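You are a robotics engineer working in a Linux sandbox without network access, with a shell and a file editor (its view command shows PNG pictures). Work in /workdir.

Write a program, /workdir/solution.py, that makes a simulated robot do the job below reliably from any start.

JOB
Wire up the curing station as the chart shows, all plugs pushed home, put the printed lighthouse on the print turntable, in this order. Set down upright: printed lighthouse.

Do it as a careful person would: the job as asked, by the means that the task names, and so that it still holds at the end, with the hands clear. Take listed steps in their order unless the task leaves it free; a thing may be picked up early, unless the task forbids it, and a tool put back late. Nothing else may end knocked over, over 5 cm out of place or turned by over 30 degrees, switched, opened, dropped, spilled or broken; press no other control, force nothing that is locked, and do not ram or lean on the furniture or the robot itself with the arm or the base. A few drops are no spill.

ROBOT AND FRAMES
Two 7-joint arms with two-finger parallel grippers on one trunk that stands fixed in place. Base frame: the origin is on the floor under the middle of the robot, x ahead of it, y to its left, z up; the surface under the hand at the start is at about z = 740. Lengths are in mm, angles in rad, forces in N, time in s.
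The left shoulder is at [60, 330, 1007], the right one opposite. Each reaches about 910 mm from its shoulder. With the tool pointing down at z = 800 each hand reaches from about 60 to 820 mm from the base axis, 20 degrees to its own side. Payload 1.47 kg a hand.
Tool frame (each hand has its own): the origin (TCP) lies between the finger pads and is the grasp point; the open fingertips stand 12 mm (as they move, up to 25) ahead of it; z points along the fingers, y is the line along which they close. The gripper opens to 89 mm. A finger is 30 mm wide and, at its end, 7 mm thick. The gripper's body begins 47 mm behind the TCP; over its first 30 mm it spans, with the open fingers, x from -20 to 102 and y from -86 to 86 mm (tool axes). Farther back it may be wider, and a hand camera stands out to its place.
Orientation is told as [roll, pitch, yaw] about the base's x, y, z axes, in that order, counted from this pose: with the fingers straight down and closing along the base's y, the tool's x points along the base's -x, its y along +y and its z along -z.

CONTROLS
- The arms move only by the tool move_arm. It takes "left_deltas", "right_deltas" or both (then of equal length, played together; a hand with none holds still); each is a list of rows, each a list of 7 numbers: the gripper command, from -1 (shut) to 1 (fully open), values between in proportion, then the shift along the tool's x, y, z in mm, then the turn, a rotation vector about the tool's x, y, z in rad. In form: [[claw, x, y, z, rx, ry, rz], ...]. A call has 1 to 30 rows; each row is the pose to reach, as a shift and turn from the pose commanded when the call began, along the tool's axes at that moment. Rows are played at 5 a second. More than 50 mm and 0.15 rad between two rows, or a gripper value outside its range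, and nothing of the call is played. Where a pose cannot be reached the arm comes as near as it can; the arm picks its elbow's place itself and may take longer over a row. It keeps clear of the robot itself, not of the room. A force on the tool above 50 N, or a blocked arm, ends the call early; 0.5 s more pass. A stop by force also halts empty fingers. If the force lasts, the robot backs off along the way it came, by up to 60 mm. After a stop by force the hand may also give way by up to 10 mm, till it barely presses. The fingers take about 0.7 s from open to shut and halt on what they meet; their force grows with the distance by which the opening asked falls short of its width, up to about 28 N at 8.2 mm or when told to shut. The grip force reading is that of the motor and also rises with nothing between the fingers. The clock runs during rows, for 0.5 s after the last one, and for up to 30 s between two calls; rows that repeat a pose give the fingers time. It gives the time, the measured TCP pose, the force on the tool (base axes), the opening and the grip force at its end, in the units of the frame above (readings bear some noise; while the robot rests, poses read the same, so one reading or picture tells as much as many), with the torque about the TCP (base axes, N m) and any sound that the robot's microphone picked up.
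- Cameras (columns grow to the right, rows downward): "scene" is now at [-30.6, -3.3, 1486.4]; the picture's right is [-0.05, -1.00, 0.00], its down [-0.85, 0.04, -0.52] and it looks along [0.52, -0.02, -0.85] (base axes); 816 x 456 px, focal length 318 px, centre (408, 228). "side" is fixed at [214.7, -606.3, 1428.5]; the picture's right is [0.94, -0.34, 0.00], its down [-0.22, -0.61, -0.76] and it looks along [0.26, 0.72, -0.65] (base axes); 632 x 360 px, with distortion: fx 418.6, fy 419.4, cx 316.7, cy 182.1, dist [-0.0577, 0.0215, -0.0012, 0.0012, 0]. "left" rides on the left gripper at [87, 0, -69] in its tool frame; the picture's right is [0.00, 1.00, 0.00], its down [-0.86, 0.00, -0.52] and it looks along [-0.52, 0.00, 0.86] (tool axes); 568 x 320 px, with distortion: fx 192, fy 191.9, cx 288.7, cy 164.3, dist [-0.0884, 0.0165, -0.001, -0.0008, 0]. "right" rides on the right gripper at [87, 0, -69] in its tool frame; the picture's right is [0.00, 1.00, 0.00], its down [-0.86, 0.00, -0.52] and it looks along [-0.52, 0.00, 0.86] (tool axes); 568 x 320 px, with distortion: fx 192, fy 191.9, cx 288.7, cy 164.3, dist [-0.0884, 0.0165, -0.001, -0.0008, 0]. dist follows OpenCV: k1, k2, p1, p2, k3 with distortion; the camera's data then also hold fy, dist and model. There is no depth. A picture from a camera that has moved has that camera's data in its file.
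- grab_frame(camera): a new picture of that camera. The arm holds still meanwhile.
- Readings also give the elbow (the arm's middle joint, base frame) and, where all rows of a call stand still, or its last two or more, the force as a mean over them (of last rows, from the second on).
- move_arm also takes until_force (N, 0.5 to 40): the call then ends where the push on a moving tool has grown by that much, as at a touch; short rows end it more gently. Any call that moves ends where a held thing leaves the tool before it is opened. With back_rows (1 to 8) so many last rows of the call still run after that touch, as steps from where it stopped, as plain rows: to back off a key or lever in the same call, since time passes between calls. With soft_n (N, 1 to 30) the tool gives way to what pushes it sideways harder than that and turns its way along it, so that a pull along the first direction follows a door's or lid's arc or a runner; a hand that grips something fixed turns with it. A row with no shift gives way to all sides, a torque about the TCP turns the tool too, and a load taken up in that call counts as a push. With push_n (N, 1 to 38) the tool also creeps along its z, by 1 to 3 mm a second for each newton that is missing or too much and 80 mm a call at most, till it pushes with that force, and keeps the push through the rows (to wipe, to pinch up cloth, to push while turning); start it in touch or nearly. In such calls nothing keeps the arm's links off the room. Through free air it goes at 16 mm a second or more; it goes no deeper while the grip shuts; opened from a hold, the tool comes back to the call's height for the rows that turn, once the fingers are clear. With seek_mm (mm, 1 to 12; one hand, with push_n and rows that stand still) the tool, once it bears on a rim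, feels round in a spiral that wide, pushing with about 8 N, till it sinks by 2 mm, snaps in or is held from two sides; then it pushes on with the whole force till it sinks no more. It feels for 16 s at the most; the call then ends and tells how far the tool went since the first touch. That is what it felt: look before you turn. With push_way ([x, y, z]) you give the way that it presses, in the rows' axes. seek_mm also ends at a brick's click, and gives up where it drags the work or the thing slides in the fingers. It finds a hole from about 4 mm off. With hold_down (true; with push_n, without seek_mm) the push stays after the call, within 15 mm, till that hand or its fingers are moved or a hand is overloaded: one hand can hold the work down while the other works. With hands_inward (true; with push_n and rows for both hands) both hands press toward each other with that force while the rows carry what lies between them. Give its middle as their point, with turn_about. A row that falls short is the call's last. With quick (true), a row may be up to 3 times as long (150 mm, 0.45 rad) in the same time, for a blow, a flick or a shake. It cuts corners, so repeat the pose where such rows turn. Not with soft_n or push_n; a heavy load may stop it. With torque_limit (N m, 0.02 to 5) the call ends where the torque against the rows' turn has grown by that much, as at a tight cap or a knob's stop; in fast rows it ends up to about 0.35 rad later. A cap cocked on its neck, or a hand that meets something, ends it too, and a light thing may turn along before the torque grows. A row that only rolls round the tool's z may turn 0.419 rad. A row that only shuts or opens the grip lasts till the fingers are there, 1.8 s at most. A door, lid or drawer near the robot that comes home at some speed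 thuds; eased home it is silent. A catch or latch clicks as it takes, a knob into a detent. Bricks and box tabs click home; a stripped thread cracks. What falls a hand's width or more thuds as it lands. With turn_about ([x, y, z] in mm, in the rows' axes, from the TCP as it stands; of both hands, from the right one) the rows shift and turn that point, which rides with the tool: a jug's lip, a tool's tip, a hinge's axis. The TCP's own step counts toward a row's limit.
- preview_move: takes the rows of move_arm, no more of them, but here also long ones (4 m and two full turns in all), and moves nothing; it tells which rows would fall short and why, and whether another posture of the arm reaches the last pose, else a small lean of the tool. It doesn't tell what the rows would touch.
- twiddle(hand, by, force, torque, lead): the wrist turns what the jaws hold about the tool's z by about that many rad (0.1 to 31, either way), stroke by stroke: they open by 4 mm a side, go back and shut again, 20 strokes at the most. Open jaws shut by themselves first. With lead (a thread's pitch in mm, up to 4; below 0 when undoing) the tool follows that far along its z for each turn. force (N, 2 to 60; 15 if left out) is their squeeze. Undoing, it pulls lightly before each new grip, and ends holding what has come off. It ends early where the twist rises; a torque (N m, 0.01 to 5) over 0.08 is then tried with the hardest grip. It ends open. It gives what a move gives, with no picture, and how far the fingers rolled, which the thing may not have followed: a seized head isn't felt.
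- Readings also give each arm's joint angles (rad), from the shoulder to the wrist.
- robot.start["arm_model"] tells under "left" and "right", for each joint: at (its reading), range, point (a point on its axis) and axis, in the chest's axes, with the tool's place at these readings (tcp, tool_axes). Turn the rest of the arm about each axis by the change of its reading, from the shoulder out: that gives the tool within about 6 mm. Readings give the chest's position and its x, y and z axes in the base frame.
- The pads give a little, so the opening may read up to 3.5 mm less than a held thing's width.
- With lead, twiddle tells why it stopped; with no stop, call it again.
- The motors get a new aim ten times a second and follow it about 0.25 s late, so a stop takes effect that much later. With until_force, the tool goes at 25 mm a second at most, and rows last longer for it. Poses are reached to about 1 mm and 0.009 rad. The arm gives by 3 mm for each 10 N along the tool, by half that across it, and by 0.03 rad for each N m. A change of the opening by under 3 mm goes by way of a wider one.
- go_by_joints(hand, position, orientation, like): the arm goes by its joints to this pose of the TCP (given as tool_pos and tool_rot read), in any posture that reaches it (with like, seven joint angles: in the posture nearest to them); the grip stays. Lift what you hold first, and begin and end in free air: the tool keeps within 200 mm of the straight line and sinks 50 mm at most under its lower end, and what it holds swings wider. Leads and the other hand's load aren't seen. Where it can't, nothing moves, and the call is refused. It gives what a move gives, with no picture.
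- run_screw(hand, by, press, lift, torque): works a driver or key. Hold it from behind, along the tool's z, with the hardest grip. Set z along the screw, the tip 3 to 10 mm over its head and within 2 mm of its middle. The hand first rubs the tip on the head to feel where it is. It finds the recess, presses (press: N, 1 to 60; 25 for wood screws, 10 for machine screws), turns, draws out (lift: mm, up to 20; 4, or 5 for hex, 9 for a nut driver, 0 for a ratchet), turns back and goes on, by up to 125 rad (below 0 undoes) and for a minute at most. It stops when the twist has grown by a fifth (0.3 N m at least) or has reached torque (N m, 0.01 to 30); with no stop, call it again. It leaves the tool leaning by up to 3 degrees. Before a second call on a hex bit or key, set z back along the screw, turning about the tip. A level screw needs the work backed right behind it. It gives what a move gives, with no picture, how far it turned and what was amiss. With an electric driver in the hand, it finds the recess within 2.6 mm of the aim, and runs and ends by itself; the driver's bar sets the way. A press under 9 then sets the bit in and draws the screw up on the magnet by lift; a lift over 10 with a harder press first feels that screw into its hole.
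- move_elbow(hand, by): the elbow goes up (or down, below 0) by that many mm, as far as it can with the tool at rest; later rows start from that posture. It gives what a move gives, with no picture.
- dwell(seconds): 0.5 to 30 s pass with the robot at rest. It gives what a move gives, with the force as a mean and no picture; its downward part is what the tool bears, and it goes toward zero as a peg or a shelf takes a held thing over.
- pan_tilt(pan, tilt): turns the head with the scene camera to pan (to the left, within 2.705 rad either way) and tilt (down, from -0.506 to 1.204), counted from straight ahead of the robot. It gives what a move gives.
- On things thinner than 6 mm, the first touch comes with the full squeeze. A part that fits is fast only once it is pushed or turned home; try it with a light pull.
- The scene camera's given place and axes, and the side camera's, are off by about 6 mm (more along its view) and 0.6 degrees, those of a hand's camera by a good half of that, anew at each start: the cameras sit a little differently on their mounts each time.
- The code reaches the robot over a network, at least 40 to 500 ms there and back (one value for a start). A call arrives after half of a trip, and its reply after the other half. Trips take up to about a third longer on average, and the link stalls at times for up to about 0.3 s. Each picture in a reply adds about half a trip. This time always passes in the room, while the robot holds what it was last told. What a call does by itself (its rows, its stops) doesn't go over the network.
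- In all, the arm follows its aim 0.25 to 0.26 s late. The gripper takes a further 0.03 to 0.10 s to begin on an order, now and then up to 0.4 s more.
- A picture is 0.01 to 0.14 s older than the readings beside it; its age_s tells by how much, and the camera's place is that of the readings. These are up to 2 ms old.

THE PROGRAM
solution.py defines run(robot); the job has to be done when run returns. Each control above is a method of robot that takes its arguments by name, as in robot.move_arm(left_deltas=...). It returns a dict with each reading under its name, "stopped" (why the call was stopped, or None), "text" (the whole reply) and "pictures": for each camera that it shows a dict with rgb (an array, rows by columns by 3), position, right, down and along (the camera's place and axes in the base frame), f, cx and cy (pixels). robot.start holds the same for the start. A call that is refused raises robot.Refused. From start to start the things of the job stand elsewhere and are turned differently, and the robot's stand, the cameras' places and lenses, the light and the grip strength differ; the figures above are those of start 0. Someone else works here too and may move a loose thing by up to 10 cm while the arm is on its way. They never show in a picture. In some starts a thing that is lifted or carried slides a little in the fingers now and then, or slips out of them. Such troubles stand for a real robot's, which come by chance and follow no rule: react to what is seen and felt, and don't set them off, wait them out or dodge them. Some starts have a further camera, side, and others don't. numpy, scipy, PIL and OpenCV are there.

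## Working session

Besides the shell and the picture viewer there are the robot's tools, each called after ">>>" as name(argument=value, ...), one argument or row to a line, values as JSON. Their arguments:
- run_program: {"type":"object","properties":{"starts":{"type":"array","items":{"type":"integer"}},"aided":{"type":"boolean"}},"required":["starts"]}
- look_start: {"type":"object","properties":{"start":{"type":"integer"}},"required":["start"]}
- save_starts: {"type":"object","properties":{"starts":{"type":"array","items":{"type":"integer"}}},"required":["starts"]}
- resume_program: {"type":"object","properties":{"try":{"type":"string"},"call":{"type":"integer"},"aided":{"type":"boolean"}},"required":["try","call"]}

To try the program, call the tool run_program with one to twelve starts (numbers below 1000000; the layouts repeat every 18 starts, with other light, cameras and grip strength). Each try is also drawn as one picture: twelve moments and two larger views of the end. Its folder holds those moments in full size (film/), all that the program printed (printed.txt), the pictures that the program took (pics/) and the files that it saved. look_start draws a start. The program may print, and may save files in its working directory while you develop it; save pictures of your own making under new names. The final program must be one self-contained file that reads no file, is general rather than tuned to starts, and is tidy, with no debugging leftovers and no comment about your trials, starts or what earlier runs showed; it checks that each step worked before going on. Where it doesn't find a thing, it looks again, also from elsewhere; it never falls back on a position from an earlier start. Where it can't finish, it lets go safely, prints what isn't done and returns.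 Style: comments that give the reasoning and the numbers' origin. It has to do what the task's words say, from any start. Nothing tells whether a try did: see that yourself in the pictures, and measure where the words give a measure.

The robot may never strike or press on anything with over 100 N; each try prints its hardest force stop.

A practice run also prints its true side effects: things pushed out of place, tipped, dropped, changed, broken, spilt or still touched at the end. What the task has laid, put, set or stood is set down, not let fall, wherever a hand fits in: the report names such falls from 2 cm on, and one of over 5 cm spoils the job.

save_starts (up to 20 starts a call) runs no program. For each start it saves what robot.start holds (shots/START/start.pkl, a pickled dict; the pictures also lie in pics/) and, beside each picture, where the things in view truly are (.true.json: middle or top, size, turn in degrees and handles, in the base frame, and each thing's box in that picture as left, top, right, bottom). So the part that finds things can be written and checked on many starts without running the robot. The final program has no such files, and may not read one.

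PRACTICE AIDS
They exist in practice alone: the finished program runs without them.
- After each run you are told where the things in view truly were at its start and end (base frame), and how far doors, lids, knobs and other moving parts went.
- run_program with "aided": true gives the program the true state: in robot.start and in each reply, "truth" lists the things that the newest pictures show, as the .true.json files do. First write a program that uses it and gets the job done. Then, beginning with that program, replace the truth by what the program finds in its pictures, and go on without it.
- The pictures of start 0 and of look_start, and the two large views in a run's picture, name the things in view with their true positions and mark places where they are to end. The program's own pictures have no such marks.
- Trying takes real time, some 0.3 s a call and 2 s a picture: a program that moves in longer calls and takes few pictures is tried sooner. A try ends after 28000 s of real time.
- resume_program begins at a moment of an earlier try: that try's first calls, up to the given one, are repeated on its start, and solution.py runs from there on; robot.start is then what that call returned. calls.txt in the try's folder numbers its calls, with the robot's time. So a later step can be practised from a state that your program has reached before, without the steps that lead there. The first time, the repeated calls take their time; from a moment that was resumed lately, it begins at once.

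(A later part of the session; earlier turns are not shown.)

```bash
cd /workdir && cat src/j_tower.py
```

```text
# ---------------------------------------------------------------- the lighthouse
# One haul: the hand, its grip where the lighthouse is, and its grip where the lighthouse then stands.
Haul = namedtuple('Haul', 'hand grip end')


class Lighthouse:
    GALLERY = 41.0          # up its axis: the widest part over the base, 26 mm across
    OPENING = 48.0
    ASIDE = 360.0           # no lead gets farther left than this
    LANE = -245.0           # x of the bare strip behind the plugged-in leads, whose loops end at -215
    MIDDLE = (LANE, 30.0)   # in easy reach of both arms
    # TCP x and y of the views of the bench, its left part first, and of the turntable.
    VANTAGES = ((-175, 280), (-175, 40), (-175, -220), (-60, -100), (-230, 380), (-100, 300), (-230, -40), (-100, -300))

    def __init__(self, arms):
        self.arms = arms
        self.vantages = list(self.VANTAGES)
        self.failed = []        # hauls

    def in_the_way(self, views):
        """Whether it is where a lead or a hand could sweep it over."""
        tower = find_tower(views)
        return tower is not None and tower.place[1] < self.ASIDE

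    @staticmethod
    def has_fallen(tower):
        """Whether it lies, or stands between the hanging cables: a lead may then be caught with it."""
        return not stands(tower) or -90.0 < tower.place[0] < 0.0

    def find(self):
        """Looks along the bench; returns the lighthouse's frame and the view that shows it."""
        for x, y in self.vantages:
            hand = 'left' if y > 0 else 'right'
            self.arms.make_ready(hand)
            self.arms.move_alone(hand, grip_frame([x, y, 185.0]))
            view = self.arms.look(hand)
            tower = find_tower([view])
            dbg_truth(self.arms, 'lighthouse')  #dbg
            if tower is not None:
                return tower, view
        raise Trouble('the lighthouse is not in sight')

    @staticmethod
    def bare_spot(view, x, y):
        """The place near x, y with the most room around it."""
        points = bench_level(0.0)
        room = np.minimum(room_on_bench([view]), 60.0) * (points[..., 0] < -120.0)
        score = room - np.linalg.norm((points - [x, y, 0.0]) * [0.25, 0.8, 0], axis=2)
        return points[np.unravel_index(score.argmax(), score.shape)]

    def bearing(self, hand, place, lean):
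        """The yaw for a grip; a hand that leans away from its shoulder reaches farther."""
        return np.angle(flat(place) - self.arms.shoulders[hand]) if lean > 0.2 else 0.0

    def takings(self, hand, tower):
        """Grips round the gallery, the easiest first, each with the lean at which it is set down."""
        gallery = tower.outer([self.GALLERY, 0.0, 0.0])
        if stands(tower):       # with the fingertips 13 mm up, it can slide by 30 mm and still be held
            return [(grip_frame(tower.place + (13.0 + tip_drop(lean)) * UP,
                                self.bearing(hand, gallery, lean) + SIDE[hand] * turn, lean), lean)
                    for turn in (0.0, 0.7, -0.5, 1.4) for lean in (LEAN, 0.3, 0.5)]
        # Lying, it is taken from the side of its roof and swung up to within 15 degrees.  From there it
        # rights itself, since it tips only beyond 35.  Where there is no room for that, it is first moved lying.
        found = []
        for turn, lean, after in ((0.0, -0.8, 0.6), (np.pi, 0.5, -0.9), (0.0, LAMP_LEAN, LAMP_LEAN), (np.pi, LEAN, LEAN)):
            # The lowest part of the leaning fingertips goes under the gallery.
            offset = [FINGER_HALF_WIDTH * np.clip(lean / 0.7, -1, 1), 0, FINGER_LENGTH, 0, 0, 0]
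            found.append((at_height(grip_frame(gallery, tower.yaw + turn, lean).nudged(offset), DEEP + tip_drop(lean)), after))
        return found

    def hauls(self, hand, tower, goal):
        for grip, lean in self.takings(hand, tower):
            if self.arms.stretch(hand, [tower.place, goal]).max() < 730.0 + 247.0 * np.sin(lean) or lean < 0:
                for turn in (0.0, 0.5) if lean > 0 else (1.3, 2.0):
                    end = grip_frame(np.zeros(3), self.bearing(hand, goal, lean) + SIDE[hand] * turn, lean)
                    after = end.carry(grip.relate(tower))
                    yield Haul(hand, grip, shifted(end, goal - after.place + TOWER_RADIUS * np.cos(after.rise) * UP))

    def legs(self, start, end):
        """From one grip to just over the other: the way over the bench, and any way from there up to the turntable.

        It keeps low and to the bare lane, so that a fall would be short and harmless.
        """
        def leaving(grip):
            if grip.place[0] < -110.0:      # only cables lie here
                return [at_height(grip, max(grip.place[2] + 22.0, 60.0))]
            high = at_height(grip, max(grip.place[2] + 30.0, 105.0))
            return [high, shifted(high, min(-60.0 - high.place[0], 0.0) * AHEAD), Frame([-150.0, grip.place[1], 80.0], grip.axes)]

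        if start.place[0] > 0.0:            # it has only to be set right on the plate
            return [raised(start, 10.0), raised(end, 10.0)], []
        way = leaving(start)
        if start.place[1] > self.ASIDE > end.place[1]:
            way.append(Frame([self.LANE, 300.0, way[-1].place[2]], start.axes))
        if end.place[0] < 0.0:
            return way + leaving(end)[::-1], []
        return way + [Frame([self.LANE, -120.0, way[-1].place[2]], end.axes)], leaving(end)[::-1]

    def plan(self, tower, goal, hands):
        """A haul that is in reach, if there is one; one that has failed before or leaves it lying comes last."""
        def drawbacks(haul):
            failures = sum(old.hand == haul.hand and norm(old.grip.axes - haul.grip.axes) < 0.5 for old in self.failed)
            return failures + 1.5 * (not stands(haul.end.carry(haul.grip.relate(tower))))

        hands = sorted(hands, key=lambda hand: self.arms.stretch(hand, tower.place))
        for haul in sorted((haul for hand in hands for haul in self.hauls(hand, tower, goal)), key=drawbacks):
            hand, grip, end = haul
            way = [raised(grip, 90.0), grip, *itertools.chain(*self.legs(grip, end)), raised(end, -10.0)]
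            if clears_station(grip) and clears_station(end) and self.arms.reaches(self.arms.alone(hand, way)):
                return haul
        return None

    def descend(self, hand, grip):
        touched = self.arms.move(hand, at_height(grip, self.arms.grip(hand).place[2]), grip, step=5.0, until_force=3.0)
        if touched and norm(self.arms.grip(hand).place - grip.place) > 4.5:
            raise Trouble('the hand met something beside the lighthouse')

    def pick(self, hand, tower, grip):
        """Closes the fingers round the gallery and returns the lighthouse's frame in the grip."""
        arms, held = self.arms, grip.relate(tower)
        arms.opening[hand] = self.OPENING
        arms.move_alone(hand, at_height(grip, max(TRAVEL_Z, grip.place[2] + 55.0)))
        self.descend(hand, raised(grip, 55.0))
        for _ in range(2):      # a picture from above, and one with the fingers round it
            view = arms.look(hand)
            now = fit_tower(view, tower)
            dbg('   tower', now, round(likeness([view], 'purple', TOWER, now), 2)); dbg_truth(self.arms, 'lighthouse')  #dbg
            if likeness([view], 'purple', TOWER, now) < 0.6 or norm(now.place - tower.place) > 15.0:
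                raise Trouble('the lighthouse is no longer where it was')
            tower = now
            self.descend(hand, grip_for(tower, held))
        arms.set_fingers(hand, 0.0)
        if not 17.0 < arms.gap(hand) < 31.0:
            raise Trouble('the fingers did not close on the lighthouse')
        return held

    def check_hold(self, hand, held):
        """A lighthouse that has slid or swung in the fingers shows its base out of place."""
        view, expected = self.arms.look(hand), self.arms.grip(hand).carry(held)
        now = fit_shape([view], 'purple', TOWER, expected, (10, 0, 0, 0, 0, 0), (14.0, 4.0))
        dbg('   tower in hand', expected.relate(now), round(likeness([view], 'purple', TOWER, now), 2)); dbg_truth(self.arms, 'lighthouse', hand)  #dbg
        if likeness([view], 'purple', TOWER, now) < 0.55 or norm(now.place - expected.place) > 7.0:
            raise Trouble('the lighthouse has shifted in the fingers')

    def let_go(self, hand):
        """Lowers what is held until it touches, opens, and draws the hand up."""
        arms, here = self.arms, self.arms.grip(hand)
        try:
            if arms.opening[hand] == 0.0 and arms.gap(hand) > 10.0:
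                arms.move(hand, at_height(here, FINGER_LENGTH), step=2.0, until_force=2.5)
        finally:
            arms.set_fingers(hand, self.OPENING)
            arms.move(hand, raised(arms.grip(hand), 55.0), step=15.0)

    def convey(self, hand, held, end):
        """Takes the lighthouse that has just been gripped to over the end."""
        arms, refuge = self.arms, self.arms.grip(hand)
        low, up = self.legs(refuge, end)
        guard = {'until_force': Wiring.TENSION} if self.has_fallen(refuge.carry(held)) else {}
        try:
            if arms.move(hand, *low, step=18.0, **guard):
                raise Trouble('the lighthouse is caught in a lead')
            if up:
                refuge = low[-1]
                self.check_hold(hand, held)
                arms.move(hand, *up, step=28.0)
        except Trouble:
            if arms.gap(hand) > 10.0:       # it is not let go over plugs or boxes, but where it came from
                arms.move(hand, at_height(refuge, max(arms.grip(hand).place[2], refuge.place[2])), step=18.0)
            raise

    def carry(self, tower, goal, haul):
        """Takes the lighthouse, sets it down by touch and makes sure that it stands at the goal."""
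        arms, (hand, grip, end) = self.arms, haul
        dbg('HAUL', hand, grip, end)  #dbg
        self.failed.append(haul)
        try:
            self.convey(hand, self.pick(hand, tower, grip), end)
        finally:
            self.let_go(hand)
        self.vantages.sort(key=lambda place: norm(goal[:2] + [40.0, 0.0] - place))
        view = arms.look(hand)
        now = fit_tower(view, Frame(goal, UPRIGHT))
        dbg('   tower set', now, round(likeness([view], 'purple', TOWER, now), 2)); dbg_truth(self.arms, 'lighthouse')  #dbg
        if likeness([view], 'purple', TOWER, now) < 0.7 or norm(now.place - goal) > 14.0:
            raise Trouble('the lighthouse does not stand where it was set down')
        self.failed.pop()

    def bring(self, onto_turntable):
        """Stands the lighthouse on the turntable, or else aside, where no lead can sweep it over.

        If it had fallen, it is only stood up and False is returned: a plug may have been pulled meanwhile.
        """
        fallen = False
        for _ in range(10 if onto_turntable else 4):
            try:
                tower, view = self.find()
                if stands(tower) and (norm(tower.place - TURNTABLE) < 14.0 if onto_turntable else tower.place[1] > self.ASIDE):
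                    return True
                haul = None
                if onto_turntable and self.has_fallen(tower):
                    fallen = True
                elif fallen:
                    return False
                elif onto_turntable:        # the turntable is on the right arm's side
                    self.arms.stretch_out('right')
                    goal = TURNTABLE
                    haul = self.plan(tower, goal, ['right'])
                elif stands(tower):
                    goal = self.bare_spot(view, -200.0, self.ASIDE + 28.0)
                    haul = self.plan(tower, goal, HANDS)
                if haul:
                    self.carry(tower, goal, haul)
                    return True
                # It has to be stood up first, or to change hands by way of the bench.
                goal = self.bare_spot(view, *self.MIDDLE)
                haul = self.plan(tower, goal, HANDS)
                if haul:
                    self.carry(tower, goal, haul)
            except SETBACKS as trouble:
                print(f'Trying anew: {trouble}.')
        raise Trouble('the lighthouse could not be moved')


# ---------------------------------------------------------------- the whole
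def run(robot):
    arms, wiring = Arms(robot), None
    try:
        wiring, lighthouse = Wiring(arms, get_bearings(arms)), Lighthouse(arms)
        for _ in range(4):
            wiring.run(lighthouse)
            if lighthouse.bring(onto_turntable=True):
                break
        else:
            raise Trouble('the lighthouse keeps falling')
        print('Done: all plugs are home, and the lighthouse stands on the turntable.')
    except SETBACKS as trouble:
        undone = wiring.missing() if wiring else ['the wiring']
        print(f'Giving up: {trouble}. Not done: {", ".join(undone + ["the lighthouse"])}.')
    for hand in HANDS:
        with contextlib.suppress(Trouble):
            arms.move_alone(hand, arms.parked(hand))
```

```bash
cd /workdir && cat src/i_job.py
```

```text
# ---------------------------------------------------------------- the job
HOVER = 55.0                # over the grip: the camera then has 1.3 px to the mm on the plug
# TCP x, y (to the hand's own side), z, yaw (outward) and lean of the views of the sockets.
CALIBRATION_POSES = ((-150, 150, 140, -0.4, 0.5), (-70, 120, 98, 0.35, 0.1),
                     (-110, -20, 160, -0.2, 0.0), (-90, 60, 98, 0.0, 0.35))
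# From the first pose both hand cameras together see the bench from its edge to the sockets.
SURVEY_POSES = ((-200, 120, 175, 0.0, 0.0), (-235, 200, 210, 0.0, 0.0), (-140, 160, 150, 0.0, 0.0))


def mirrored(hand, x, y, z, yaw, lean):
    return grip_frame([x, SIDE[hand] * y, z], SIDE[hand] * yaw, lean)


def get_bearings(arms):
    """Finds the station for each arm and returns the two sockets of each lead, left one first."""
    for pan, tilt in ((0.0, 0.95), (0.0, 0.75), (0.3, 0.9), (-0.3, 0.9)):
        try:
            arms.move_alone('left', arms.parked('left'))
            arms.robot.pan_tilt(pan=pan, tilt=tilt)
            scene = View(arms.robot.grab_frame(camera='scene')['pictures']['scene'])
            station = find_station(scene)
            rows = read_chart(scene)
            views = {hand: [] for hand in HANDS}
            for hand in HANDS:
                arms.station[hand] = station
                arms.make_ready(hand)
                for pose in CALIBRATION_POSES:
                    arms.move_alone(hand, mirrored(hand, *pose))
                    views[hand].append(arms.look(hand))
                    if len(views[hand]) == 1:
                        arms.station[hand] = shift_station(views[hand][0], station)
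                station, arms.mount[hand] = calibrate(views[hand], arms.station[hand])
                arms.station[hand] = station
                arms.move_alone(hand, mirrored(hand, -175, 260, 175, 0.0, 0.0))      # out of the other's way
                dbg(hand, station, arms.mount[hand].round(3))  #dbg
            devices = ring_colours(views['left'] + views['right'])
            return {colour: sorted((port, devices[colour]), reverse=True) for colour, port in zip(rows, PORT_Y)}
        except SETBACKS as trouble:
            print(f'Looking again: {trouble}.')
    raise Trouble('the station and its chart could not be made out')


# How a move is made: the plug as it lies, the hand, and whether that takes it with the pin towards the camera.
Step = namedtuple('Step', 'cost move plug hand backwards grasp')


def frame_of(plug):
    """A planned plug's frame: on the bench, or just before its socket."""
    if plug.seated:
        return seat(plug.place.imag, Wiring.PIN_DEPTH + 28.0)
    return level_frame(plug.place.real, plug.place.imag, PLUG_HALF_WIDTH, plug.yaw)


def lean_for(plug):
    return lean_at(plug.place.imag) if plug.seated else LEAN


class Wiring:
    ROUNDS = 36             # a dozen moves, and room for new tries at each
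    PIN_DEPTH = PIN_TIP - PLUG_HALF_LENGTH - 1.0
    LOW, HIGH = 62.0, 200.0     # a carried plug: just over the seated ones, and with its whole cable in the air
    TOP = 500.0             # a lifted plug: the other one then dangles over everything
    SPAN = 280.0            # from plug to plug; beyond that the cable begins to pull
    TENSION = 4.0           # N; a lead that slides freely needs far less

    def __init__(self, arms, sockets):
        self.arms, self.sockets = arms, sockets
        self.colours = {y: colour for colour, ys in sockets.items() for y in ys}
        self.filled, self.pushed_again = set(), set()       # sockets
        self.tries = []         # the steps that have been begun
        self.shifts = Counter()     # how often each lead has been moved without being plugged in

    def missing(self):
        return [f'the {colour} lead\'s {"timer" if y in PORT_Y else "device"} end'
                for y, colour in self.colours.items() if y not in self.filled]

    def run(self, lighthouse):
        looks = stowings = 0
        for _ in range(self.ROUNDS):
            try:
                survey = self.survey(SURVEY_POSES[looks % len(SURVEY_POSES)])
                if not self.missing():
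                    if self.check_seats():
                        return
                elif stowings < 4 and lighthouse.in_the_way(survey.views):
                    stowings += 1
                    lighthouse.bring(onto_turntable=False)
                elif len(survey.courses) < len(LEADS) and looks < len(SURVEY_POSES) - 1:
                    looks += 1          # a plug is hidden; if it is from everywhere, the others may uncover it
                else:
                    looks += 1          # after a setback the next look is from elsewhere
                    planner = Planner(survey, self.arms.shoulders, self.shifts)
                    self.take_step(self.choose(survey, planner), survey, planner)
                    looks = 0
            except SETBACKS as trouble:
                print(f'Trying anew: {trouble}.')
                self.let_go()
        raise Trouble('the wiring does not come right')

    def survey(self, pose):
        arms = self.arms
        for hand in sorted(HANDS, key=lambda hand: SIDE[hand] * arms.grip(hand).place[1]):
            arms.make_ready(hand)                       # shut fingers hide the least
            arms.move(hand, mirrored(hand, *pose))      # first the hand that is nearer the other's side
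        if max(map(arms.gap, HANDS)) > 2.0:
            raise Trouble('a lead hangs in the fingers')
        survey = Survey([arms.look(hand) for hand in HANDS], self.sockets)
        dbg_survey(self.arms, survey)  #dbg
        self.filled = survey.filled
        return survey

    # ------------------------------------------------------------ which plug next
    def choose(self, survey, planner):
        """The first step of the best plan that an arm can make."""
        arms, limits = self.arms, {}        # from which stretch on a kind of move has proved out of reach

        @functools.lru_cache(None)
        def surroundings(colour, end):
            return Surroundings(survey.views, colour, survey.plugs[colour][end])

        @functools.lru_cache(None)
        def takings(colour, end, lean):
            """The ways of taking a plug: cost, hand, backwards, grasp."""
            plug, found = survey.plugs[colour][end], []
            # A plug that still lies where it was reached for is better taken in another way, or later.
            failed = [(old.hand, old.backwards) for old in self.tries
                      if old.move.colour == colour and norm(old.plug.place - plug.place) < 25.0]
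            for backwards in (False, True):
                grasp = surroundings(colour, end).grasp(lean, backwards)
                for hand in HANDS:
                    cost = grasp.cost + inward(hand, grasp.grip.yaw) + 4.0 * backwards
                    found.append((cost + len(failed) + 2.0 * failed.count((hand, backwards)), hand, backwards, grasp))
            dbg('   option', colour, end, lean, 'grasp', round(found[0][3].cost, 2), 'tries', failed)  #dbg
            return found

        def stretch_for(hand, move):
            ends = [survey.plugs[move.colour][move.end].place, frame_of(move.goal).place]
            # High over the landing, the arm has about 90 mm less reach.
            return max(*arms.stretch(hand, ends), 90.0 + abs(move.landing.place - arms.shoulders[hand]) if move.landing else 0.0)

        def kind(hand, backwards, move):
            return hand, backwards, move.colour, move.end, move.goal.seated, bool(move.landing)

        def best_step(move):
            plug, steps = survey.plugs[move.colour][move.end], []
            for cost, hand, backwards, grasp in takings(move.colour, move.end, lean_for(move.goal)):
                stretch = stretch_for(hand, move)
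                cost += inward(hand, wrap(move.goal.yaw + np.pi * backwards))
                if backwards and move.goal.seated or stretch > limits.get(kind(hand, backwards, move), np.inf):
                    cost = np.inf
                steps.append(Step(cost + stretch / 5000 + 6.0 * ramp(stretch, 700, 900), move, plug, hand, backwards, grasp))
            return min(steps, key=lambda step: step.cost)

        for _ in range(12):
            moves = planner.plan(lambda move: best_step(move).cost)
            if not moves:
                break
            step = best_step(moves[0])
            grip = step.grasp.grip
            way = [at_height(grip, TRAVEL_Z), step.grasp.entry, grip]
            goal = seat(step.move.goal.place.imag, -3.0) if step.move.goal.seated else frame_of(step.move.goal)
            onward = [grip_for(frame, grip.relate(step.plug)) for frame in self.flight(survey, step.move, step.plug) + [goal]]
            if clears_station(onward[-2]) and arms.reaches(arms.alone(step.hand, way + onward)):
                return step
            stretch = stretch_for(step.hand, step.move) - 20.0 if arms.reaches(arms.alone(step.hand, way)) else 0.0
            limits[kind(step.hand, step.backwards, step.move)] = stretch
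        raise Trouble('no plug can be taken as things are seen from here')

    def flight(self, survey, move, start):
        """The frames through which a plug is carried, up to just before or over its goal.

        Raised and drawn back, it peels its cable off the bench and lets it down anew, on top of all
        else.  But a cable that stays under another would lift that, so then the plug is kept low.
        """
        other, goal = flat(survey.plugs[move.colour][1 - move.end].place), frame_of(move.goal)
        covered = survey.covered_at(move.colour)
        peeled = bool(move.landing) or not covered.size

        def aloft(frame, other):
            z = self.HIGH if peeled else self.LOW
            back = min(0.35 * z * peeled, max(frame.place[0] + 240.0, 0.0))
            frame = level_frame(frame.place[0] - back, frame.place[1], z, frame.yaw)
            room = np.sqrt(max(self.SPAN ** 2 - abs(flat(frame.place) - other) ** 2, 0.0))
            return at_height(frame, np.clip(room, self.LOW, z))

        def dangling(place, z):
            """Nose up, for a longer reach; the cable then comes down about 40 mm behind the plug."""
            return Frame([np.clip(place.real + 40.0, -280.0, -55.0), place.imag, z], euler(0.0, -0.4 * ramp(z, 200.0, 400.0), 0.0))

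        frames = [aloft(start, other)]
        if move.landing:
            # Pulled up from where it lies under others, a cable slides through without dragging them along.
            over = flat(along(survey.courses[move.colour], covered)).mean() if covered.size else other
            # The other plug touches down 35 mm ahead and topples the way that the cable is then laid.
            course = foretold(move.end, move.goal, move.landing).course[::2 * move.end - 1]
            other, pin = course[1], course[1] + 1.4 * (course[0] - course[2])
            frames += [dangling(over, 300.0), dangling(over, self.TOP), dangling(pin, self.TOP),
                       dangling(pin, 425.0), dangling(course[8], 340.0), dangling(course[15], 250.0)]
        # Turning near the boxes would swing the hand against them.
        last = shifted(goal, -20.0 * AHEAD) if move.goal.seated else goal
        return frames + [aloft(last, other)] + ([raised(last, 20.0), goal] if move.goal.seated else [raised(goal, 22.0)])

    # ------------------------------------------------------------ one plug
    def take_step(self, step, survey, planner):
        arms, move, hand = self.arms, step.move, step.hand
        dbg_step(step, planner, survey)  #dbg
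        self.tries.append(step)
        self.shifts[move.colour] += not move.goal.seated
        plug, views = self.sight_plug(step, survey)
        grasp = Surroundings(views, move.colour, plug).grasp(lean_for(move.goal), step.backwards)
        if not np.isfinite(grasp.cost):
            raise Trouble(f'the {move.colour} plug lies too near the boxes')
        dbg('   grasp', round(grasp.cost, 2), grasp.opening, plug.relate(grasp.entry), 'covered', grasp.covered)  #dbg
        held = self.pick_plug(hand, move.colour, plug, grasp)
        flight = [grip_for(frame, held) for frame in self.flight(survey, move, plug)]
        if arms.move(hand, *flight, step=25.0, until_force=self.TENSION):
            print(f'The {move.colour} lead is caught.')
            self.lay_down(hand, grasp.grip)
        elif not move.goal.seated:
            self.lay_down(hand, grip_for(frame_of(move.goal), held))
        elif not self.plug_in(hand, held, move.goal.place.imag):
            self.lay_down(hand, grip_for(frame_of(planner.spot_instead(move)), held))

    def sight_plug(self, step, survey):
        """Brings the hand over the plug; returns the plug's frame as seen from near, and the views."""
        arms, hand, colour = self.arms, step.hand, step.move.colour
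        arms.opening[hand] = PLUG_OPENING
        hover = raised(step.grasp.grip, HOVER)
        arms.move_alone(hand, at_height(hover, TRAVEL_Z), hover)
        near = [arms.look(hand)]
        plug = fit_shape(near, colour, PLUG, step.plug, (6, 6, 0, 0, 0, 0.2), (9.0, 3.5))
        if likeness(near, colour, PLUG, plug) < 0.66 or norm(plug.place - step.plug.place) > 9.0:
            raise Trouble(f'the {colour} plug is no longer where it was')

        def lies_flat():
            return plug.place[2] < PLUG_HALF_WIDTH + 1.3 and abs(plug.rise) < 0.06

        plug = fit_shape(survey.views + near, colour, PLUG, plug, (3, 3, 3, 0, 0.1, 0.1), (3.5,))
        dbg('   3 views', plug); dbg_truth(self.arms, colour)  #dbg
        if not lies_flat():
            # It may rest on a cable; a second near view, from the side, tells its height and tilt.
            sides = [raised(shifted(hover, way * 70.0 * hover.axes[:, 1]), 10.0) for way in (-1, 1)]
            for side in sorted(sides, key=lambda frame: frame.place[0] + 0.3 * arms.stretch(hand, frame.place)):
                if clears_station(side) and arms.reaches({hand: [side]}):
                    arms.move(hand, side)
                    near.append(arms.look(hand))
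                    arms.move(hand, hover)
                    plug = fit_shape(near, colour, PLUG, plug, (3, 3, 3, 0, 0.1, 0.1), (3.5,))
                    dbg('   2 near views', plug)  #dbg
                    break
        if lies_flat():
            level = level_frame(*plug.place[:2], PLUG_HALF_WIDTH, plug.yaw)
            plug = fit_shape(near, colour, PLUG, level, (3, 3, 0, 0, 0, 0.1), (3.5,))
        if any(norm(plug.place - seat(y).place) < 8.0 for y in self.filled):
            raise Trouble(f'that {colour} plug is in its socket already')
        return plug, survey.views + near

    def pick_plug(self, hand, colour, plug, grasp):
        """Takes the plug off the bench and returns its frame in the grip."""
        arms, grip = self.arms, grasp.grip
        arms.opening[hand] = grasp.opening
        arms.move(hand, at_height(grasp.entry, arms.grip(hand).place[2]), raised(grasp.entry, 24.0), step=15.0)
        if arms.move(hand, grasp.entry, step=4.0, until_force=4.0):
            if arms.grip(hand).place[2] > grasp.entry.place[2] + 5.0:
                raise Trouble(f'the fingers met something over the {colour} plug')
            # They stand on a cable; a little higher they let it lie and still reach the plug.
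            grip = at_height(grip, arms.grip(hand).place[2] + 1.0)
            arms.move(hand, at_height(grasp.entry, grip.place[2]), step=4.0)
        if norm((grip.place - grasp.entry.place)[:2]) > 3.0:
            arms.move(hand, grip, step=4.0, until_force=6.0)

        # The plug may have been nudged on the way, so the last word is that of a new picture.
        for corrections in range(3):
            view, here = arms.look(hand), arms.grip(hand)
            now = fit_shape([view], colour, PLUG, plug, (6, 4, 0, 0, 0, 0.2))
            wanted = at_height(now.carry(plug.relate(grip)), here.place[2])
            miss = here.relate(wanted)
            dbg('   before closing', now, round(likeness([view], colour, PLUG, now), 2), 'miss', miss)  #dbg
            if likeness([view], colour, PLUG, now) < 0.6 or abs(miss.place[1]) > 7.0 or abs(miss.yaw) > 0.5:
                raise Trouble(f'the {colour} plug is not between the fingers')
            if abs(miss.place[0]) < 2.5:
                break
            if corrections == 2:
                raise Trouble(f'the {colour} plug gives way before the fingers')
            arms.move(hand, wanted, step=4.0, until_force=6.0)
        # The body is 14 mm wide.  A first closing to just that finds a stray cable without crushing it.
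        for opening in (13.0, 0.0):
            arms.set_fingers(hand, opening)
            if not 12.5 < arms.gap(hand) < 14.8:
                raise Trouble(f'the fingers did not close on the {colour} plug alone')

        # Closing centres the plug and turns it into line; its place along the fingers stays.
        here = arms.grip(hand)
        held = here.relate(now)
        held = Frame(held.place * [1, 0, 1], euler(0.0, -held.rise, np.pi * (held.axes[0, 0] < 0)))
        way = [raised(here, 4.0)]
        if grasp.covered:       # the nose is drawn out from under the cable before it is lifted
            way.append(shifted(way[0], -35.0 * heading(here.yaw)))
        arms.move(hand, *way, raised(way[-1], 20.0), step=12.0)
        return held

    def plug_in(self, hand, held, y):
        """Pushes the plug that is held before its socket home; False if it is still in the hand."""
        arms, colour = self.arms, self.colours[y]
        if arms.gap(hand) < 11.0:
            raise Trouble(f'the {colour} plug slipped out of the fingers')
        view, here = arms.look(hand), arms.grip(hand)
        now = fit_shape([view], colour, PLUG, here.carry(held), (4, 0.5, 0, 0, 0, 0))
        dbg('   in hand', held, 'slip', here.carry(held).relate(now), round(likeness([view], colour, PLUG, now), 2)); dbg_truth(self.arms, colour, hand)  #dbg
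        if likeness([view], colour, PLUG, now) < 0.6 or norm(here.carry(held).place - now.place) > 5.0:
            print(f'The {colour} plug has shifted in the fingers.')
            return False
        held = here.relate(now)

        def out():
            """How far the plug is out of home, if it has kept its place in the fingers."""
            return seat(y).place[0] - arms.grip(hand).outer(held.place)[0]

        arms.heard = ''
        if not arms.move(hand, grip_for(seat(y, self.PIN_DEPTH + 5.0), held), step=5.0, until_force=8.0):
            # Firm enough for the catch, but a pin that meets the rim does not shift the plug in the grip.
            arms.move(hand, grip_for(seat(y, self.PIN_DEPTH + 2.0), held), grip_for(seat(y, -9.0), held),
                      step=2.0, until_force=15.0)
            if 'snap' not in arms.heard:
                dbg('   SEEK from', round(out(), 1))  #dbg
                arms.press(hand, 2.0)
                arms.seek(hand)
            self.press_home(hand)
        snapped, left_out = 'snap' in arms.heard, out()
        dbg('   home', snapped, 'depth', round(left_out, 1))  #dbg
        if not snapped and left_out > 4.0:
            print(f'The {colour} plug did not go in.')
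            arms.move(hand, shifted(arms.grip(hand), -45.0 * AHEAD), step=8.0)
            return False
        self.release(hand, PLUG_OPENING)
        if not snapped or left_out > 2.5:
            self.push_again(y)
        return True

    def press_home(self, hand):
        """The catch has 2 mm of play.  A light push is left, or the hand would spring ahead as it opens."""
        self.arms.press(hand, 11.0)
        self.arms.press(hand, 3.0)

    def release(self, hand, opening):
        self.arms.set_fingers(hand, opening)
        self.arms.move(hand, raised(self.arms.grip(hand), 45.0), step=20.0)

    def drop_off(self, hand):
        """Lets go on the bench.  The cable turns a freed plug, which then jams between narrow fingers."""
        arms, low = self.arms, self.arms.grip(hand)
        for opening in (45.0, 70.0):
            self.release(hand, opening)
            arms.set_fingers(hand, 9.0)
            if arms.gap(hand) < 11.0:
                return
            arms.move(hand, low, step=5.0, until_force=3.0)
        self.release(hand, 70.0)

    def lay_down(self, hand, grip):
        arms = self.arms
        here = arms.grip(hand)
        if norm((here.place - grip.place)[:2]) > 10.0:
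            z = max(here.place[2], grip.place[2] + self.LOW)
            arms.move(hand, at_height(here, z), at_height(grip, z), raised(grip, 22.0), step=20.0)
        arms.move(hand, raised(grip, -3.0), step=4.0, until_force=3.0)
        self.drop_off(hand)

    def let_go(self):
        """After a setback: lays a plug that is still held on the bench and lifts the hands."""
        arms = self.arms
        for hand in HANDS:
            here = arms.grip(hand)
            try:
                if arms.opening[hand] == 0.0 and arms.gap(hand) > 2.0 and here.place[2] > 45.0:
                    clear = shifted(here, min(-90.0 - here.place[0], 0.0) * AHEAD)
                    arms.move(hand, clear, step=10.0)
                    arms.move(hand, at_height(clear, tip_drop(here.rise) + DEEP), step=5.0, until_force=3.0)
                    self.drop_off(hand)
                elif here.place[2] < 45.0 and here.place[0] < -50.0:
                    self.drop_off(hand)
                elif here.place[2] < 85.0:
                    self.release(hand, PLUG_OPENING)
            except Trouble as trouble:
                print(f'While letting go: {trouble}.')

    # ------------------------------------------------------------ are they home?
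    def view_of_socket(self, y):
        arms = self.arms
        hand = min(HANDS, key=lambda hand: arms.stretch(hand, ring_at(y)))
        arms.make_ready(hand)
        arms.move_alone(hand, *(grip_frame([-50.0, y, z], 0.0, LEAN) for z in (TRAVEL_Z, 105.0)))
        return hand, arms.look(hand)

    def standing_out(self, view, y):
        """How far the view shows a plug out of home."""
        colour = self.colours[y]
        plug = fit_shape([view], colour, PLUG, seat(y), (4, 1, 0, 0, 0, 0.05))
        dbg('   seat', colour, y, 'out', round(seat(y).place[0] - plug.place[0], 2), plug, round(likeness([view], colour, PLUG, plug), 2))  #dbg
        if likeness([view], colour, PLUG, plug) < 0.5:
            raise Trouble(f'the {colour} plug is not in its socket')
        return seat(y).place[0] - plug.place[0]

    def push_again(self, y):
        arms, colour = self.arms, self.colours[y]
        hand, view = self.view_of_socket(y)
        grip = plug_grip(seat(y, min(self.standing_out(view, y), 6.0) + 1.0), lean_at(y))
        print(f'Pushing the {colour} plug home again.')
        arms.opening[hand] = PLUG_OPENING
        arms.move(hand, at_height(grip, arms.grip(hand).place[2]), raised(grip, 26.0), step=20.0)
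        if arms.move(hand, grip, step=4.0, until_force=4.0):
            raise Trouble(f'the fingers met something beside the {colour} plug')
        arms.set_fingers(hand, 0.0)
        arms.move(hand, shifted(grip, 20.0 * AHEAD), step=2.0, until_force=20.0)
        self.press_home(hand)
        self.release(hand, PLUG_OPENING)
        self.pushed_again.add(y)

    def check_seats(self):
        """Looks at every plug from near, since a pull on a cable can draw one out; True if all were home."""
        doubtful = []
        for ys in np.reshape(sorted(self.colours, reverse=True), (-1, 2)):
            _, view = self.view_of_socket(ys.mean())
            dbg_truth(self.arms)  #dbg
            # A small gap that a firm push has not taken away is an error of the picture.
            # Before a device's ring, which has its colour, a plug seems about 1 mm farther out.
            doubtful += [y for y in ys if self.standing_out(view, y) > (3.0 if y in self.pushed_again else 1.1) + 0.8 * (y in DEVICE_Y)]
        for y in doubtful:
            self.push_again(y)
        return not doubtful
```

```bash
cd /workdir && cat src/f_grasp.py src/h_plan.py
```

```text
# ---------------------------------------------------------------- planning a grasp
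# A grip frame has its origin at the TCP; unturned, the fingers point down, close along y, and the
# hand camera is behind (-x).  The narrowly opened fingertips end this far below the TCP.
FINGER_LENGTH, FINGER_HALF_WIDTH, FINGER_THICKNESS = 24.7, 15.0, 7.0
TIPS_BEHIND = 5.0           # of a plug's middle, so that its nose stands 3 mm out of the fingers
DEEP, SHALLOW = 1.4, 4.8    # fingertips over the bench; the second clears a 3.6 mm cable
PLUG_OPENING = 24.0
# The hand bulges 46 mm forward above the fingers, so it leans back while it plugs in: a little to
# miss the fan, which stands 25 mm behind the fronts, and more for the lamp's panel, flush with them.
LEAN, LAMP_LEAN, LAMP_Y = 0.12, 0.35, DEVICE_Y[3]

# The fingers come down at the entry and close at the grip; covered: a cable lies over the nose.
Grasp = namedtuple('Grasp', 'cost opening entry grip covered')


def lean_at(y):
    return LAMP_LEAN if y == LAMP_Y else LEAN


def grip_frame(place, yaw=0.0, lean=0.0):
    """With lean the fingertips point forward, away from the camera."""
    return Frame(place, euler(0.0, -lean, yaw))


def shifted(frame, by):
    return Frame(frame.place + by, frame.axes)


def raised(frame, by):
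    return shifted(frame, by * UP)


def at_height(frame, z):
    return raised(frame, z - frame.place[2])


def tip_drop(lean):
    """How far the fingers' lowest corner lies under the TCP."""
    return FINGER_LENGTH * np.cos(lean) + FINGER_HALF_WIDTH * abs(np.sin(lean))


def plug_grip(plug, lean):
    """The grip that takes in nearly the whole height of a plug's body."""
    return plug.carry(grip_frame([-TIPS_BEHIND - FINGER_LENGTH * np.sin(lean), 0.0,
                                  DEEP - PLUG_HALF_WIDTH + tip_drop(lean)], 0.0, lean))


def grip_for(target, held):
    """The grip frame that brings a thing, held as given, to the target frame."""
    return target.carry(held.relate(Frame()))


def clears_station(grip):
    """Whether fingers, knuckles, body and camera stay off the boxes and what stands on them."""
    points = [[x, side * y, z] for side in (-1, 1) for x, y, z in (
        (15, 21, -25), (-15, 21, -25), (18, 36, 20), (-18, 36, 20), (20, 55, 47), (-20, 55, 47),
        (25, 65, 77), (-25, 65, 77), (46, 15, 85), (40, 45, 110), (-102, 45, 47), (-110, 45, 80))]
    x, y, z = grip.outer(points).T
    # The boxes are 70 high, knob and plates 82, fan and lamp 165.
    boxes = (np.abs(y) < 350) & ((x > -2) & (z < 72) | (x > 12) & (z < 84))
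    tall = (x > 22) & (np.abs(y - 170) < 55) | (x > 0) & (np.abs(y + 315) < 40)
    return not np.any(boxes | tall & (z < 165))


class Surroundings:
    """What lies round a plug, mapped along and across it: flat on the bench, and raised."""
    STEP = 1.5
    ALONG, ACROSS = np.arange(-90.0, 90.1, STEP), np.arange(-30.0, 30.1, STEP)

    def __init__(self, views, colour, plug):
        self.plug = plug
        ground = level_frame(*plug.place[:2], max(plug.place[2] - PLUG_HALF_WIDTH, 0.0), plug.yaw)
        layers = np.array([agreed(views, COLOURS, ground.outer(grid(z * UP, AHEAD, self.ALONG, LEFT, self.ACROSS)), plug)
                           for z in np.arange(2.0, 45.0, 3.0)])
        foreign = np.delete(layers[4:], list(COLOURS).index(colour), 1)     # higher than the plug itself
        self.low, self.high, self.foreign = (ndimage.uniform_filter(part.max((0, 1)), 2)
                                             for part in (layers[:2], layers[2:], foreign))

    def grasp(self, lean, backwards=False):
        """The best way for the fingers to get round the plug.

        They come down where nothing raised lies under them and slide along the plug, which pushes a
        cable that lies over it out of the way.  They pass over cables that are flat on the bench.
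        """
        way = -1 if backwards else 1
        low, high = self.low[::way, ::way], self.high[::way, ::way]
        # A cable that runs between the fingers would be lifted with the plug.
        between = self.foreign[::way, np.abs(self.ACROSS) < 10].max(1)
        covered = high[(self.ALONG > 0) & (self.ALONG < 30)][:, np.abs(self.ACROSS) < 14].max() > 0.3
        # The footprint of a fingertip, with 1 to 2 mm to spare all round.
        size = round((2 * FINGER_HALF_WIDTH + 4) / self.STEP), round((FINGER_THICKNESS + 1) / self.STEP)
        low, high = ndimage.maximum_filter(low, size), ndimage.maximum_filter(high, size)
        high = np.maximum(high, ndimage.uniform_filter1d(between, size[0] // 2)[:, None])
        tilt = way * np.clip(self.plug.rise, -0.2, 0.2)
        grip = plug_grip(Frame(self.plug.place, euler(0.0, -tilt, self.plug.yaw + np.pi * backwards)), lean)

        def under_fingers(layer, slide, aside, opening):
            across = aside + np.array([-0.5, 0.5]) * (opening + FINGER_THICKNESS)
            return float(layer[np.searchsorted(self.ALONG + self.STEP / 2, slide - TIPS_BEHIND),
                               np.searchsorted(self.ACROSS + self.STEP / 2, across)].max())

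        def frame_at(slide, aside, tips):
            frame = shifted(grip, euler(0.0, 0.0, grip.yaw) @ [slide, aside, 0.0])
            return at_height(frame, max(grip.place[2], tips + tip_drop(grip.rise)))

        best = Grasp(np.inf, PLUG_OPENING, grip, grip, covered)
        for slide in np.arange(-60.0, 55.0, 3.0):
            end = np.clip(slide, -6.0, 0.0)
            if not (clears_station(frame_at(slide, 0.0, DEEP)) and clears_station(frame_at(end, 0.0, DEEP))):
                continue
            for opening, aside in ((PLUG_OPENING, 0.0), (20.0, 0.0), (PLUG_OPENING, -2.5), (PLUG_OPENING, 2.5)):
                blocked = np.clip(under_fingers(high, slide, aside, opening) - 0.2, 0, 0.3) / 0.3
                flat = slide == end and max(under_fingers(low, slide, aside, opening), blocked) < 0.25
                tips = DEEP if flat else SHALLOW
                # Steeply leaning fingers that are also shallow would hold little more than an edge.
                cost = (4.0 * blocked + abs(slide) / 60 + 0.6 * (slide != end) + 0.1 * (aside != 0 or opening < PLUG_OPENING)
                        + 1.5 * (lean > LEAN and not flat))
                if cost < best.cost:
                    best = Grasp(cost, opening, frame_at(slide, aside, tips), frame_at(end, 0.0, tips),
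                                 covered or (slide < end and blocked < 0.3))
        return best


# ---------------------------------------------------------------- planning the order of moves
# A plug that is merely carried hooks its lead into any that lies on top of it, so such a lead is
# lifted right off the bench, which draws its other plug out.  Finished leads hang over the places
# where the others lie, so some plugs are first laid farther back.  Costs are counted in moves.
Plug = namedtuple('Plug', 'place yaw seated')       # the place is complex, as seen from above
# End 0 belongs in the left socket.  A lifted lead's other plug is let down at the landing, else that is None.
Move = namedtuple('Move', 'colour end goal landing')
Tangle = namedtuple('Tangle', 'lays covers')        # covers[a, b]: how often lead a passes under lead b

# The cable as an elastic rod, fitted to measured courses.  At rest it has two straight legs and turns
# by half a circle over its middle 9 links; two joints at each end lie within the plug.
REST_TURN = np.pi * np.clip((np.arange(LINKS) - 13) / 9, 0, 1)
JOINTS = np.diff(np.eye(LINKS), axis=0)
STIFFNESS = JOINTS.T @ np.diag([50.0] * 2 + [1.0] * (LINKS - 5) + [50.0] * 2) @ JOINTS + np.diag([1e3] + [0] * (LINKS - 1))
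FRICTION = 5e-4             # on a loose plug's three points, as against a joint's stiffness
LINKS_BEFORE = np.tri(LINKS + 1, LINKS, -1)
GIRTH = np.array([PLUG_HALF_WIDTH] * 3 + [CABLE_RADIUS] * (LINKS - 5) + [PLUG_HALF_WIDTH] * 3)


def ramp(value, low, high):
    """0 at low and 1 at high, in proportion between them."""
    return min(max((value - low) / (high - low), 0.0), 1.0)


def crowding(course, place, part=slice(None)):
    """What a lead near a plug adds to the cost of taking it: the fingers need 20 mm, and courses are foretold to 20."""
    return 6.0 * ramp((np.abs(course - place) - GIRTH)[part].min(), 52.0, 8.0) ** 2


def strain(end, place, other):
    """The cost of two plugs of one lead lying crossed, or so far apart that one drags the other."""
    return 3.0 * ramp((1 - 2 * end) * (place - other).imag, 55.0, -60.0) + 10.0 * ramp(abs(place - other), 260.0, 400.0) ** 1.5


def inward(hand, yaw):
    """The cost of a turn of the wrist: it turns little inward, and the long way round twists the lead."""
    return 3.0 * ramp(-SIDE[hand] * yaw, 0.6, 1.6)


def splayed(end, place, other):
    """A plug on the bench as its cable wants it: square to the line to the other plug, and turned outward."""
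    way = 1 - 2 * end
    return Plug(place, np.angle(-1j * way * (place - other)) + way * 0.6 * ramp(abs(place - other), 65.0, 250.0), False)


class Lay:
    """One lead, as seen or as foretold."""

    def __init__(self, plugs, course):
        self.plugs, self.course = plugs, course
        self.loose = [end for end in (0, 1) if not plugs[end].seated]
        # A plug is also hard to take beside its own cable, or askew just before the boxes.
        self.awkward = [crowding(course, plug.place, part) + 3.0 * ramp(plug.place.real + 30.0 * abs(plug.yaw), -45.0, -15.0)
                        for plug, part in zip(plugs, (slice(9, None), slice(-9)))]


@functools.lru_cache(20000)
def foretold(end, goal, other):
    """How a lead lies once one plug is at its goal: it bends as little as the hold on the other plug allows."""
    way, nose = 1 - 2 * end, goal.place + PLUG_HALF_LENGTH * np.exp(1j * goal.yaw)
    anchors = other.place + PLUG_HALF_LENGTH * np.exp(1j * other.yaw) * np.arange(-1, 2)
    rest = headings = goal.yaw + np.pi + way * REST_TURN
    for _ in range(7):
        links = LEAD_LENGTH / LINKS * np.exp(1j * headings)
        slip, levers = nose + LINKS_BEFORE[-3:] @ links - anchors, LINKS_BEFORE[-3:] * 1j * links
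        pulls = levers.conj().T * (1.0 if other.seated else FRICTION) / np.hypot(np.abs(slip), 14.0)
        step = np.linalg.solve(STIFFNESS + (pulls @ levers).real, STIFFNESS @ (rest - headings) - (pulls @ slip).real)
        headings = headings + step * min(1.0, 0.7 / (np.abs(step).max() + 1e-9))
    course = nose + LINKS_BEFORE @ (LEAD_LENGTH / LINKS * np.exp(1j * headings))
    return Lay((goal, other if other.seated else Plug(course[-2], wrap(headings[-1]), False))[::way], course[::way])


@functools.lru_cache(200000)
def meeting(lay, other):
    """How often two leads cross, and how the other crowds each plug of the first."""
    return len(crossings(lay.course, other.course)), *(crowding(other.course, plug.place) for plug in lay.plugs)


class Planner:
    """Finds moves that hook no leads together and leave no plug buried, by looking a few moves ahead."""
    DEPTH, WIDTH = 3, 8
    LIFT = 0.8              # a lifted lead lands less exactly than a carried plug
    SNAG = 0.8              # for each lead that it may take along on its way out
    HOOK = 5.0              # for each lead that a carried plug's cable passes under
    SPOTS = [complex(x, y) for x in (-75, -120, -165, -205, -235) for y in range(-300, 301, 30)]

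    def __init__(self, survey, shoulders, shifts):
        self.shoulders, self.shifts = shoulders, shifts
        lays, self.goals = {}, {}
        for colour, course in survey.courses.items():
            sockets = survey.sockets[colour]
            lays[colour] = Lay(tuple(Plug(flat(plug.place), plug.yaw, y in survey.filled)
                                     for plug, y in zip(survey.plugs[colour], sockets)), flat(course))
            self.goals[colour] = foretold(0, *(Plug(flat(seat(y).place), 0.0, True) for y in sockets))
        self.start = Tangle(lays, {pair: len(links) for pair, links in survey.below.items()})
        self.handling = functools.lru_cache(None)(self.handling)

    # ------------------------------------------------------------ what a tangle will cost
    def handling(self, plug, goal):
        """The cost of a move for the better arm; each reaches about 725 mm from its shoulder."""
        return 1.0 + min(3.0 * ramp(max(abs(plug.place - at), abs(goal.place - at)), 700.0, 800.0)
                         + max(inward(hand, plug.yaw), inward(hand, goal.yaw)) for hand, at in self.shoulders.items())

    def finishing(self, tangle, colour, done):
        """What it will cost to plug in one lead after those that are done."""
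        lay, goal = tangle.lays[colour], self.goals[colour]
        others = [(name, self.goals[name] if name in done else other) for name, other in tangle.lays.items() if name != colour]
        covers = sum(meeting(lay, other)[0] if name in done else tangle.covers[colour, name] for name, other in others)
        costs = [self.handling(lay.plugs[end], goal.plugs[end]) + lay.awkward[end]
                 + sum(meeting(lay, other)[1 + end] for _, other in others) for end in lay.loose]
        carried = sum(costs) + self.HOOK * covers
        if len(costs) == 1:
            return carried
        carried += min(strain(end, goal.plugs[end].place, lay.plugs[1 - end].place) for end in lay.loose)
        return min(carried, min(costs) + 1.5 + self.LIFT + self.SNAG * covers)

    def outlook(self, tangle):
        """The cost of the rest, if the leads are plugged in one after the other in the best order."""
        unfinished = frozenset(colour for colour, lay in tangle.lays.items() if lay.loose)

        @functools.lru_cache(None)
        def rest(done):
            return min((self.finishing(tangle, colour, done) + rest(done | {colour}) for colour in unfinished - done), default=0.0)

        return rest(frozenset())

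    # ------------------------------------------------------------ the moves
    def moves(self, lay, colour, end):
        socket, other = self.goals[colour].plugs[end], lay.plugs[1 - end].place
        yield Move(colour, end, socket, None)
        for spot in self.SPOTS:
            if strain(end, spot, other) < 0.8 and abs(spot - lay.plugs[end].place) > 30.0:
                yield Move(colour, end, splayed(end, spot, other), None)
            if len(lay.loose) == 2 and spot.real < -100.0:      # a dangling plug is kept well off the boxes
                if strain(end, socket.place, spot) < 0.8:
                    yield Move(colour, end, socket, splayed(1 - end, spot, socket.place))
                beside = spot + 100j * (1 - 2 * end)
                yield Move(colour, end, splayed(end, beside, spot), splayed(1 - end, spot, beside))

    def after(self, tangle, move):
        """The cost of a move, but for that of the grasp, and the tangle that it leaves."""
        colour, end, goal, landing = move
        old, covers = tangle.lays[colour], dict(tangle.covers)
        partner = landing or old.plugs[1 - end]
        new = foretold(end, goal, partner)
        cost = self.handling(old.plugs[end], goal) + strain(end, goal.place, partner.place) + self.LIFT * bool(landing)
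        # Things stand beside the leads' part of the bench, and what hangs over its edge cannot be seen.
        cost += 3.0 * ramp(np.abs(new.course.imag).max(), 310.0, 360.0) + ramp(new.course.real.min(), -310.0, -550.0)
        # Let down far behind the other plug, a cable may topple the wrong way and form a loop.
        cost += 2.0 * ramp((partner.place - goal.place).real, 70.0, 220.0)
        # A lead that has been shifted about before has evidently gained less from it than was foretold.
        cost += 0.0 if goal.seated else 0.1 + 0.4 * self.shifts[colour]
        for name, other in tangle.lays.items():
            if name != colour:
                cost += 0.4 * sum(meeting(new, other)[1 + loose] for loose in new.loose)
                cost += (self.SNAG if landing else self.HOOK) * covers[colour, name]
                covers[name, colour] = meeting(new, other)[0]
                covers[colour, name] *= not landing
        return cost, Tangle({**tangle.lays, colour: new}, covers)

    @staticmethod
    def grasp_cost(tangle, move):
        lay = tangle.lays[move.colour]
        return lay.awkward[move.end] + sum(meeting(lay, other)[1 + move.end] for other in tangle.lays.values() if other is not lay)

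    def spot_instead(self, move):
        """Where on the bench to lay a plug that has not gone into its socket."""
        _, tangle = self.after(self.start, move)
        outcomes = {other.goal: self.after(tangle, other) for other in self.moves(tangle.lays[move.colour], *move[:2])}
        costs = {goal: cost + self.outlook(after) + abs(goal.place - move.goal.place) / 200
                 for goal, (cost, after) in outcomes.items() if not goal.seated}
        return min(costs, key=costs.get, default=Plug(move.goal.place - 90.0, 0.0, False))

    def plan(self, first_cost):
        """The best series of moves; first_cost tells what the grasp for a first move costs."""
        beam = [(0.0, 0.0, (), self.start)]
        for _ in range(self.DEPTH):
            best = {}
            for total, spent, moves, tangle in beam:
                options = [move for colour, lay in tangle.lays.items() for end in lay.loose for move in self.moves(lay, colour, end)]
                if not options:
                    best[moves] = (total, spent, moves, tangle)
                for move in options:
                    cost, after = self.after(tangle, move)
                    cost += spent + (self.grasp_cost(tangle, move) if moves else first_cost(move))
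                    rest = self.outlook(after)
                    cost += 0.05 * rest         # the worst is not to be put off
                    # Plans that differ only in their spots or their order would crowd out all others.
                    kind = tuple(sorted((*step[:2], step.goal.seated) for step in moves + (move,)))
                    if cost + rest < best.get(kind, (np.inf,))[0]:
                        best[kind] = (cost + rest, cost, moves + (move,), after)
            beam = sorted(best.values(), key=lambda plan: plan[0])[:self.WIDTH]
        dbg_plan(beam)  #dbg
        return beam[0][2] if beam else ()
```

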